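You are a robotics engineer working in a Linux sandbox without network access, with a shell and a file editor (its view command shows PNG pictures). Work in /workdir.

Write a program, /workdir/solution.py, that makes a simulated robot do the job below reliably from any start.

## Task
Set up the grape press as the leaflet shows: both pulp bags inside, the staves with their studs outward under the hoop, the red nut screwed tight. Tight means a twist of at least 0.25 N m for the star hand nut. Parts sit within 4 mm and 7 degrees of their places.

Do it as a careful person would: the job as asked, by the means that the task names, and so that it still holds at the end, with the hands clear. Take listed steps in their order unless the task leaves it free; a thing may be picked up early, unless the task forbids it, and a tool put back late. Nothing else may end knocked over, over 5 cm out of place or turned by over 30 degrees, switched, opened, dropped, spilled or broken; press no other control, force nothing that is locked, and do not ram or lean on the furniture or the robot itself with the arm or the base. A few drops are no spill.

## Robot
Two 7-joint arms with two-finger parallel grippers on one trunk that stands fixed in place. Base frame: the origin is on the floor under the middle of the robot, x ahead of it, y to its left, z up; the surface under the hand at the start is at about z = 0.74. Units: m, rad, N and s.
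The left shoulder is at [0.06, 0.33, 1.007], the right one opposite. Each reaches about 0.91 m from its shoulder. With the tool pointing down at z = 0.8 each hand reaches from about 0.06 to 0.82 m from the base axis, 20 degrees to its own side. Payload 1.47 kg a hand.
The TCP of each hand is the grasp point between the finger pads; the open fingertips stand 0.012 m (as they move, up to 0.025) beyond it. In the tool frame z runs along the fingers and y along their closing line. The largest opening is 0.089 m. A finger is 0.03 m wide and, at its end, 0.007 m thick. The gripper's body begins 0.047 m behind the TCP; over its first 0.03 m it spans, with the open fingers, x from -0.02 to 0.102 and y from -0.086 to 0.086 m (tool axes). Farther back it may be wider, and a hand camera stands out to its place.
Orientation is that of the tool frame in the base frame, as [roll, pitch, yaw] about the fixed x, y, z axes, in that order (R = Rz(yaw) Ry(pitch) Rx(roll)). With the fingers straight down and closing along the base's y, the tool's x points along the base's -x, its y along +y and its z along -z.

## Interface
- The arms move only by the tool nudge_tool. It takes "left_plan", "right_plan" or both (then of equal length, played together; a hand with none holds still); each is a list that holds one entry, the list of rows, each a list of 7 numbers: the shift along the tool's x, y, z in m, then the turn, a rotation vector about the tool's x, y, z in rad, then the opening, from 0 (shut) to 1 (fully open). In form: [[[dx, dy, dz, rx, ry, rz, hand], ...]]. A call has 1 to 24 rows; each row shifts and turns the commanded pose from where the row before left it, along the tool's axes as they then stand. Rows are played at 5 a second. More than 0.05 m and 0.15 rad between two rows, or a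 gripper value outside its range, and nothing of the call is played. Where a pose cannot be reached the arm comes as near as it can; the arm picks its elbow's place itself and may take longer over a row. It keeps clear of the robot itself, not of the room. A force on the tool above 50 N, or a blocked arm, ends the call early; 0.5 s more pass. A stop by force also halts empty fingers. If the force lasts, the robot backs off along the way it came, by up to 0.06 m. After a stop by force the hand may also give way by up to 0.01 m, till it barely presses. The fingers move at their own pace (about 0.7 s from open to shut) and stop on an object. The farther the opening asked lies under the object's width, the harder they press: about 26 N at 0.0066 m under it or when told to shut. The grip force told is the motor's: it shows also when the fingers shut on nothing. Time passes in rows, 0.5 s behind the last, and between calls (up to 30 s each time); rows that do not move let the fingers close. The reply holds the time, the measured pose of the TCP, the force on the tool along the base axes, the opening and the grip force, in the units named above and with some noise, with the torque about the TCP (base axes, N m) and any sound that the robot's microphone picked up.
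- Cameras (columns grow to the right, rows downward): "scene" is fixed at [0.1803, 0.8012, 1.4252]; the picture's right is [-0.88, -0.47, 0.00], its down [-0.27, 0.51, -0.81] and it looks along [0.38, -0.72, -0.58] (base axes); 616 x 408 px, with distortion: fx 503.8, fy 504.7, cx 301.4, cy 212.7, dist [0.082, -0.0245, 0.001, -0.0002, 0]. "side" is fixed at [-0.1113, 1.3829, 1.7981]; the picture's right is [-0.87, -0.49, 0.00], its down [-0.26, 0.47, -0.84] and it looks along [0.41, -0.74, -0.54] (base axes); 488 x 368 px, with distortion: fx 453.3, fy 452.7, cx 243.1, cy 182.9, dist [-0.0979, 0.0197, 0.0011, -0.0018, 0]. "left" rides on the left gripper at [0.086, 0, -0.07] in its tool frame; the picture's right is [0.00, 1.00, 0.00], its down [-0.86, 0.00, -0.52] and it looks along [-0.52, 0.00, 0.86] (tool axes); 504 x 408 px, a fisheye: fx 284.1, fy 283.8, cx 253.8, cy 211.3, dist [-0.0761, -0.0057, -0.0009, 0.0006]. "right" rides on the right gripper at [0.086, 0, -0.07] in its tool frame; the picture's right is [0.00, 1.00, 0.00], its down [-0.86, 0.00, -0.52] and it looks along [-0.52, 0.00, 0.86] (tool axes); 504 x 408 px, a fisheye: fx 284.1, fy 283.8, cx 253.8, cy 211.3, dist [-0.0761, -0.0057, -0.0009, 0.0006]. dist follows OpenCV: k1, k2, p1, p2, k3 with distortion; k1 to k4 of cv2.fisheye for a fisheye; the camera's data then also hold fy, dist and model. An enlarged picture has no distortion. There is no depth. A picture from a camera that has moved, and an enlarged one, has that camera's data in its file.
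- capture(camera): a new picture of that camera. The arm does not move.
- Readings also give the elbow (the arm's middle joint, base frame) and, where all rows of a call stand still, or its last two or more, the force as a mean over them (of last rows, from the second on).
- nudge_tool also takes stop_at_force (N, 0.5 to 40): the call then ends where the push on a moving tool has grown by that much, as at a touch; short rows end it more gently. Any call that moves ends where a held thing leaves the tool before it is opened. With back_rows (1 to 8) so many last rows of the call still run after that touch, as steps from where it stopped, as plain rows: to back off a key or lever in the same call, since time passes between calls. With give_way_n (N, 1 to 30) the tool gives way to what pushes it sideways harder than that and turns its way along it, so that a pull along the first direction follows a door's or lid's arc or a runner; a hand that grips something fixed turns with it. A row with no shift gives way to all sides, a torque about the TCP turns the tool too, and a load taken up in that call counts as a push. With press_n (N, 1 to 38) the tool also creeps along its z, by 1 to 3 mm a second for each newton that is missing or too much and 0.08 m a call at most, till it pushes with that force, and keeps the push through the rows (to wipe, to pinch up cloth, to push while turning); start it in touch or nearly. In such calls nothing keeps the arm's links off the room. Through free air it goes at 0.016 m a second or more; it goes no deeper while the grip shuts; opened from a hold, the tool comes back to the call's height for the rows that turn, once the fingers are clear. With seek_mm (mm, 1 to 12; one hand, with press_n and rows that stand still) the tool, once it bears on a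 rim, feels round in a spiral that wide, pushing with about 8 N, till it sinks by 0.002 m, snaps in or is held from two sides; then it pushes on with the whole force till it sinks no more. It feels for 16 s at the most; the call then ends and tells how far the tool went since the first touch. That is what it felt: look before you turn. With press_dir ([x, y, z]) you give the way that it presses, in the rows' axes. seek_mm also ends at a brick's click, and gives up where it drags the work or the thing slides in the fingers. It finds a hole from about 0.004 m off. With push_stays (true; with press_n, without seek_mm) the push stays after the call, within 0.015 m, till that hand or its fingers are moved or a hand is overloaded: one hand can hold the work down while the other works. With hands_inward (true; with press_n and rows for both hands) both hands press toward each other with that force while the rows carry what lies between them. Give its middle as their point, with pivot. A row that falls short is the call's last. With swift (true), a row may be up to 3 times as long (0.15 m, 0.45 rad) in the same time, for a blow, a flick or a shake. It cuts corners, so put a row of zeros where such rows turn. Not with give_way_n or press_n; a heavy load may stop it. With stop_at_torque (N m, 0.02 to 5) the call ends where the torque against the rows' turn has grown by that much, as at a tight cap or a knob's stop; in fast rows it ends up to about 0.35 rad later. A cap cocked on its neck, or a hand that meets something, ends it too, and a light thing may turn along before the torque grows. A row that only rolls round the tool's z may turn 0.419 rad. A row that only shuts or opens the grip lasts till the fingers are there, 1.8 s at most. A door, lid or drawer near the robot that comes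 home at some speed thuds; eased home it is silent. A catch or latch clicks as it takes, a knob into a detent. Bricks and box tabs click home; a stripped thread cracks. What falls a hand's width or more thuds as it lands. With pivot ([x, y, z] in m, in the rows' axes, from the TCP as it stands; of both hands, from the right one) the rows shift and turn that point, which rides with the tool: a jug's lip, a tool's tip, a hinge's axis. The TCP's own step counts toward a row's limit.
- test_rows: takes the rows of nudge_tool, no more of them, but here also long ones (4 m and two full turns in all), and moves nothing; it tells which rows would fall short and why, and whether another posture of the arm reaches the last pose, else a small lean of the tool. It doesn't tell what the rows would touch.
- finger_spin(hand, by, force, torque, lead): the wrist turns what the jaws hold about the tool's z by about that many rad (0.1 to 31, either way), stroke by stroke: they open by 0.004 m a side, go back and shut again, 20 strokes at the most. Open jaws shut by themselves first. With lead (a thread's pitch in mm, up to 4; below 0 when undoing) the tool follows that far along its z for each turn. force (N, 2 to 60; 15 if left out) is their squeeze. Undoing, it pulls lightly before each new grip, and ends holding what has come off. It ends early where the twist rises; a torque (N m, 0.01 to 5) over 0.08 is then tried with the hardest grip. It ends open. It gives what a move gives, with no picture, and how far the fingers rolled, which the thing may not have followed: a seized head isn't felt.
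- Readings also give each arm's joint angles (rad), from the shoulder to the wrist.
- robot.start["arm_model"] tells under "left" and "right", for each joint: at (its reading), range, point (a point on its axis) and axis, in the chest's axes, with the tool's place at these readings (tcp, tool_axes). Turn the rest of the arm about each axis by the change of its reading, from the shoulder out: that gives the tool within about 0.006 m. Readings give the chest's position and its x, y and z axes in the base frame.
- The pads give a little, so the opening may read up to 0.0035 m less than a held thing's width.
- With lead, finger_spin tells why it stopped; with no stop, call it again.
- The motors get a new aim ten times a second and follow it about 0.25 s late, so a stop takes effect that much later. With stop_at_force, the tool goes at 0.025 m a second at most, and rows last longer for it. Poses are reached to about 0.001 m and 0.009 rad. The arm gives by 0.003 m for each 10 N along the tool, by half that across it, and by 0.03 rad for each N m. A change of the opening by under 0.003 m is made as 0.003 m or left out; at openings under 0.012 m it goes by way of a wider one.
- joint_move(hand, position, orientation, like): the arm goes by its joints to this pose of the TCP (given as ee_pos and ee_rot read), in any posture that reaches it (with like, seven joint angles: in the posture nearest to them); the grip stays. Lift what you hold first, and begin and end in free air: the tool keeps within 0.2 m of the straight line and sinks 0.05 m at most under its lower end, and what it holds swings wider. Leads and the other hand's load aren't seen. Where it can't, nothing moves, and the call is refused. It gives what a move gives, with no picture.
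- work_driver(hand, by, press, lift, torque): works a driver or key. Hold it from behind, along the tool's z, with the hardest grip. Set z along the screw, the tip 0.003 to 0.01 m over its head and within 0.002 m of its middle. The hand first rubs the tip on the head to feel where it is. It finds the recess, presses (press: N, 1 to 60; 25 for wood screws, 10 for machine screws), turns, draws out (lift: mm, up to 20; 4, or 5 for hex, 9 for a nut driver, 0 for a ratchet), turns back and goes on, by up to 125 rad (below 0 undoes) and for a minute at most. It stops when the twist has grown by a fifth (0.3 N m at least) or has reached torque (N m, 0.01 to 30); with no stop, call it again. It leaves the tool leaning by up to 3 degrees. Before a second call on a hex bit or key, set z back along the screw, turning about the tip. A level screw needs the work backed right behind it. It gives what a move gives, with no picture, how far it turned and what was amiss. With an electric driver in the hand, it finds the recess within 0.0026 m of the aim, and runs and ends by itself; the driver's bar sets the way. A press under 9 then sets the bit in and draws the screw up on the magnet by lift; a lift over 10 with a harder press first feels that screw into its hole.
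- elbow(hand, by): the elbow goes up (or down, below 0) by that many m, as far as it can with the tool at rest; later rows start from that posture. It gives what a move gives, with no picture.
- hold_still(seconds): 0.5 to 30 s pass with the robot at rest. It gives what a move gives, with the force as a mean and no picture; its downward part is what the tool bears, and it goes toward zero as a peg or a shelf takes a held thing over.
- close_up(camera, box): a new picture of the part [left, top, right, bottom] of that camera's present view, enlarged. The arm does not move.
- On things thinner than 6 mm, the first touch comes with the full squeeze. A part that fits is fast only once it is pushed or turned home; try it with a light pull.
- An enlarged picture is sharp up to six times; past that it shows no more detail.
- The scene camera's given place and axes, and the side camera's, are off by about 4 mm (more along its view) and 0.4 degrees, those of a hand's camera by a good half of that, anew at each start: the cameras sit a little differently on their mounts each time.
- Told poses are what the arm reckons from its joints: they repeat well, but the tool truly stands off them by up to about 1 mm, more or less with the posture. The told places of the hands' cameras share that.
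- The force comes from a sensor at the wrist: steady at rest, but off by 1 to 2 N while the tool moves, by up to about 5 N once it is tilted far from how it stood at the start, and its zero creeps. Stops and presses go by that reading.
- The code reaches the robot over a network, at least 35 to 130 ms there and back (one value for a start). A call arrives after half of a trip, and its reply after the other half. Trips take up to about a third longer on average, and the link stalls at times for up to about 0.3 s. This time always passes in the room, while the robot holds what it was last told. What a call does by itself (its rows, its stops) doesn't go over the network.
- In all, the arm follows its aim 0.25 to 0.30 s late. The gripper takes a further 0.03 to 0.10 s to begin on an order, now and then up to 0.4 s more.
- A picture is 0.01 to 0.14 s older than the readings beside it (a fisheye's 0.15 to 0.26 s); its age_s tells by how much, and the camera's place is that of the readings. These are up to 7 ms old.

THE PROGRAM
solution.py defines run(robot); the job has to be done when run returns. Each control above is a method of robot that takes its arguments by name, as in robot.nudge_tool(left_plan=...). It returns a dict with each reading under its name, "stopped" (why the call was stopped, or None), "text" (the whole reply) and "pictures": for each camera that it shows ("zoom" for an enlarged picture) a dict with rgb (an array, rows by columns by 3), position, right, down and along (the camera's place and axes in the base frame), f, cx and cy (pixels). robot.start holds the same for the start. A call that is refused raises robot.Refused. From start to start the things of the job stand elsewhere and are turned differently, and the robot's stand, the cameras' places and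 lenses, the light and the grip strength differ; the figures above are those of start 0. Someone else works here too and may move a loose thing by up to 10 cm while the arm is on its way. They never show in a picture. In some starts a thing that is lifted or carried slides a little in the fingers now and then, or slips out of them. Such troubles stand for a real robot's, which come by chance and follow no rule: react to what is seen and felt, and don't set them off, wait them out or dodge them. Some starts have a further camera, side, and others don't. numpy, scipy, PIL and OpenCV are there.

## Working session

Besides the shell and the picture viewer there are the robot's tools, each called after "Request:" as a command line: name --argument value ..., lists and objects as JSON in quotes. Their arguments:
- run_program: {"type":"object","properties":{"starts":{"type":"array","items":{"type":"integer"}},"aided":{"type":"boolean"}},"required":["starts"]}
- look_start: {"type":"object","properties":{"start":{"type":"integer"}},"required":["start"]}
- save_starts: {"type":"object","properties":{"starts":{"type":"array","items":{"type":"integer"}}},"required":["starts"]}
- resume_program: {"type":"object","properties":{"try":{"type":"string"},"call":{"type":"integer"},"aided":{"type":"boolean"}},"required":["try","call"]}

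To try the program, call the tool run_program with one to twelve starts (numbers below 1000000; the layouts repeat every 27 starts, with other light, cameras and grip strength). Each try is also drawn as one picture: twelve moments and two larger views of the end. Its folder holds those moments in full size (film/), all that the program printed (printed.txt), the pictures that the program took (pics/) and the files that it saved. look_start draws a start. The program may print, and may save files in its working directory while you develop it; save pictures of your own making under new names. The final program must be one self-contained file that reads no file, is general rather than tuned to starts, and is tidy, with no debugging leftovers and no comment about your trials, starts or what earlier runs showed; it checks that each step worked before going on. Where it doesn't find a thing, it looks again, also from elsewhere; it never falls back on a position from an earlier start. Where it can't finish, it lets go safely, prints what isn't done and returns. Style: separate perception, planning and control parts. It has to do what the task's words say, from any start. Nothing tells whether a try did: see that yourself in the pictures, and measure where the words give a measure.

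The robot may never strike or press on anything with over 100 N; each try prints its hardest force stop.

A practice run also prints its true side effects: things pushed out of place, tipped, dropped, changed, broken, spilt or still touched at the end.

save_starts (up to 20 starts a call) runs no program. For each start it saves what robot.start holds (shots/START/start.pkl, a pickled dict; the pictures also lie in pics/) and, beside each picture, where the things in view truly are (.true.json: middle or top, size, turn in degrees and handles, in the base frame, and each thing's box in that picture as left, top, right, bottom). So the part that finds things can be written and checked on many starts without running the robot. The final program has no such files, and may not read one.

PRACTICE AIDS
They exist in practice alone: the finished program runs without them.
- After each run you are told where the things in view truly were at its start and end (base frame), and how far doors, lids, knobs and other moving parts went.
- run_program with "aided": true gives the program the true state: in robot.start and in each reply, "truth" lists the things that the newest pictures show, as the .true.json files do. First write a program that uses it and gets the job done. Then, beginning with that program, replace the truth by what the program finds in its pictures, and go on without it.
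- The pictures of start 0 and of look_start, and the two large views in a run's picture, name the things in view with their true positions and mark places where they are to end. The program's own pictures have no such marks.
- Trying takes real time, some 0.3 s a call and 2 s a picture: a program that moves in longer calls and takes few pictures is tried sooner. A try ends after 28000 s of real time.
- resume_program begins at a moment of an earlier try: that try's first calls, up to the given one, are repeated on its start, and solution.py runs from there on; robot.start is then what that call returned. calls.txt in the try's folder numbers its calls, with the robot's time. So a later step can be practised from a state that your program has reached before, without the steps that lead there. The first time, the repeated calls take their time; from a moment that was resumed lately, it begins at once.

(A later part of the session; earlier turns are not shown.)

View /workdir/v/a.png

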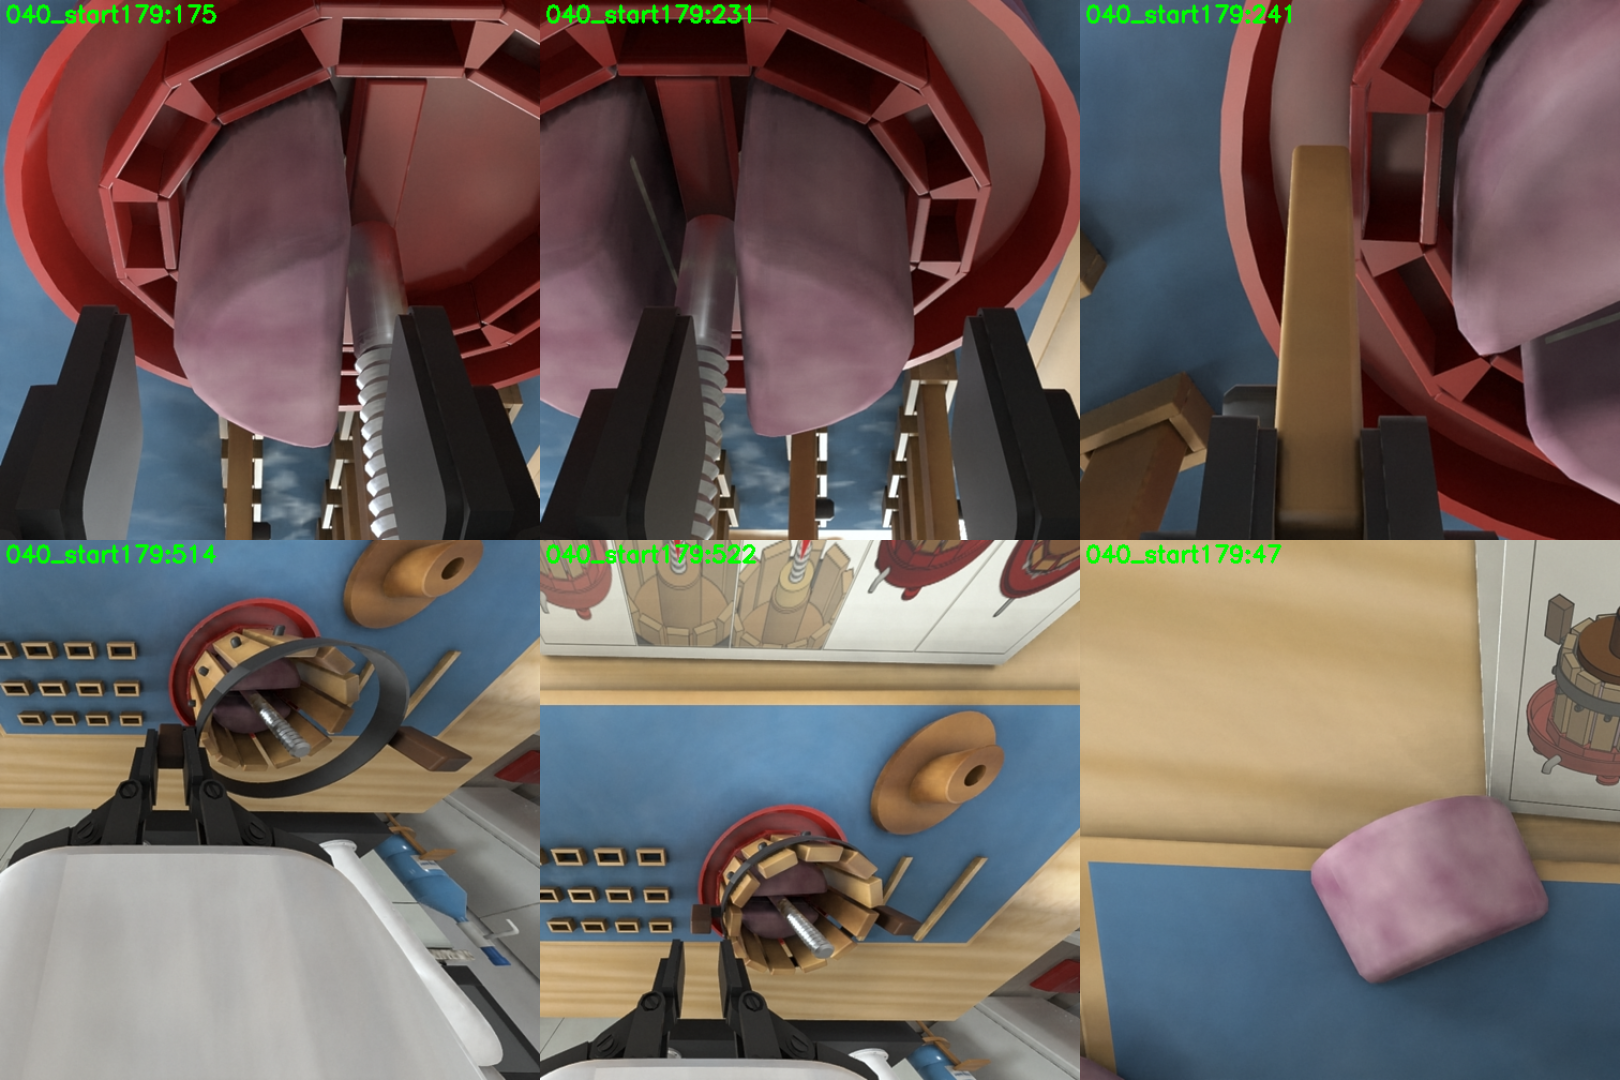

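```bash
cd /workdir && cmp solution.py final_039.py && echo same && python3 -m py_compile solution.py && echo compiles && wc -l solution.py && grep -nE "open\(|truth|pickle|imwrite|\.save\(" solution.py | head
```

```text
same
compiles
2541 solution.py
```

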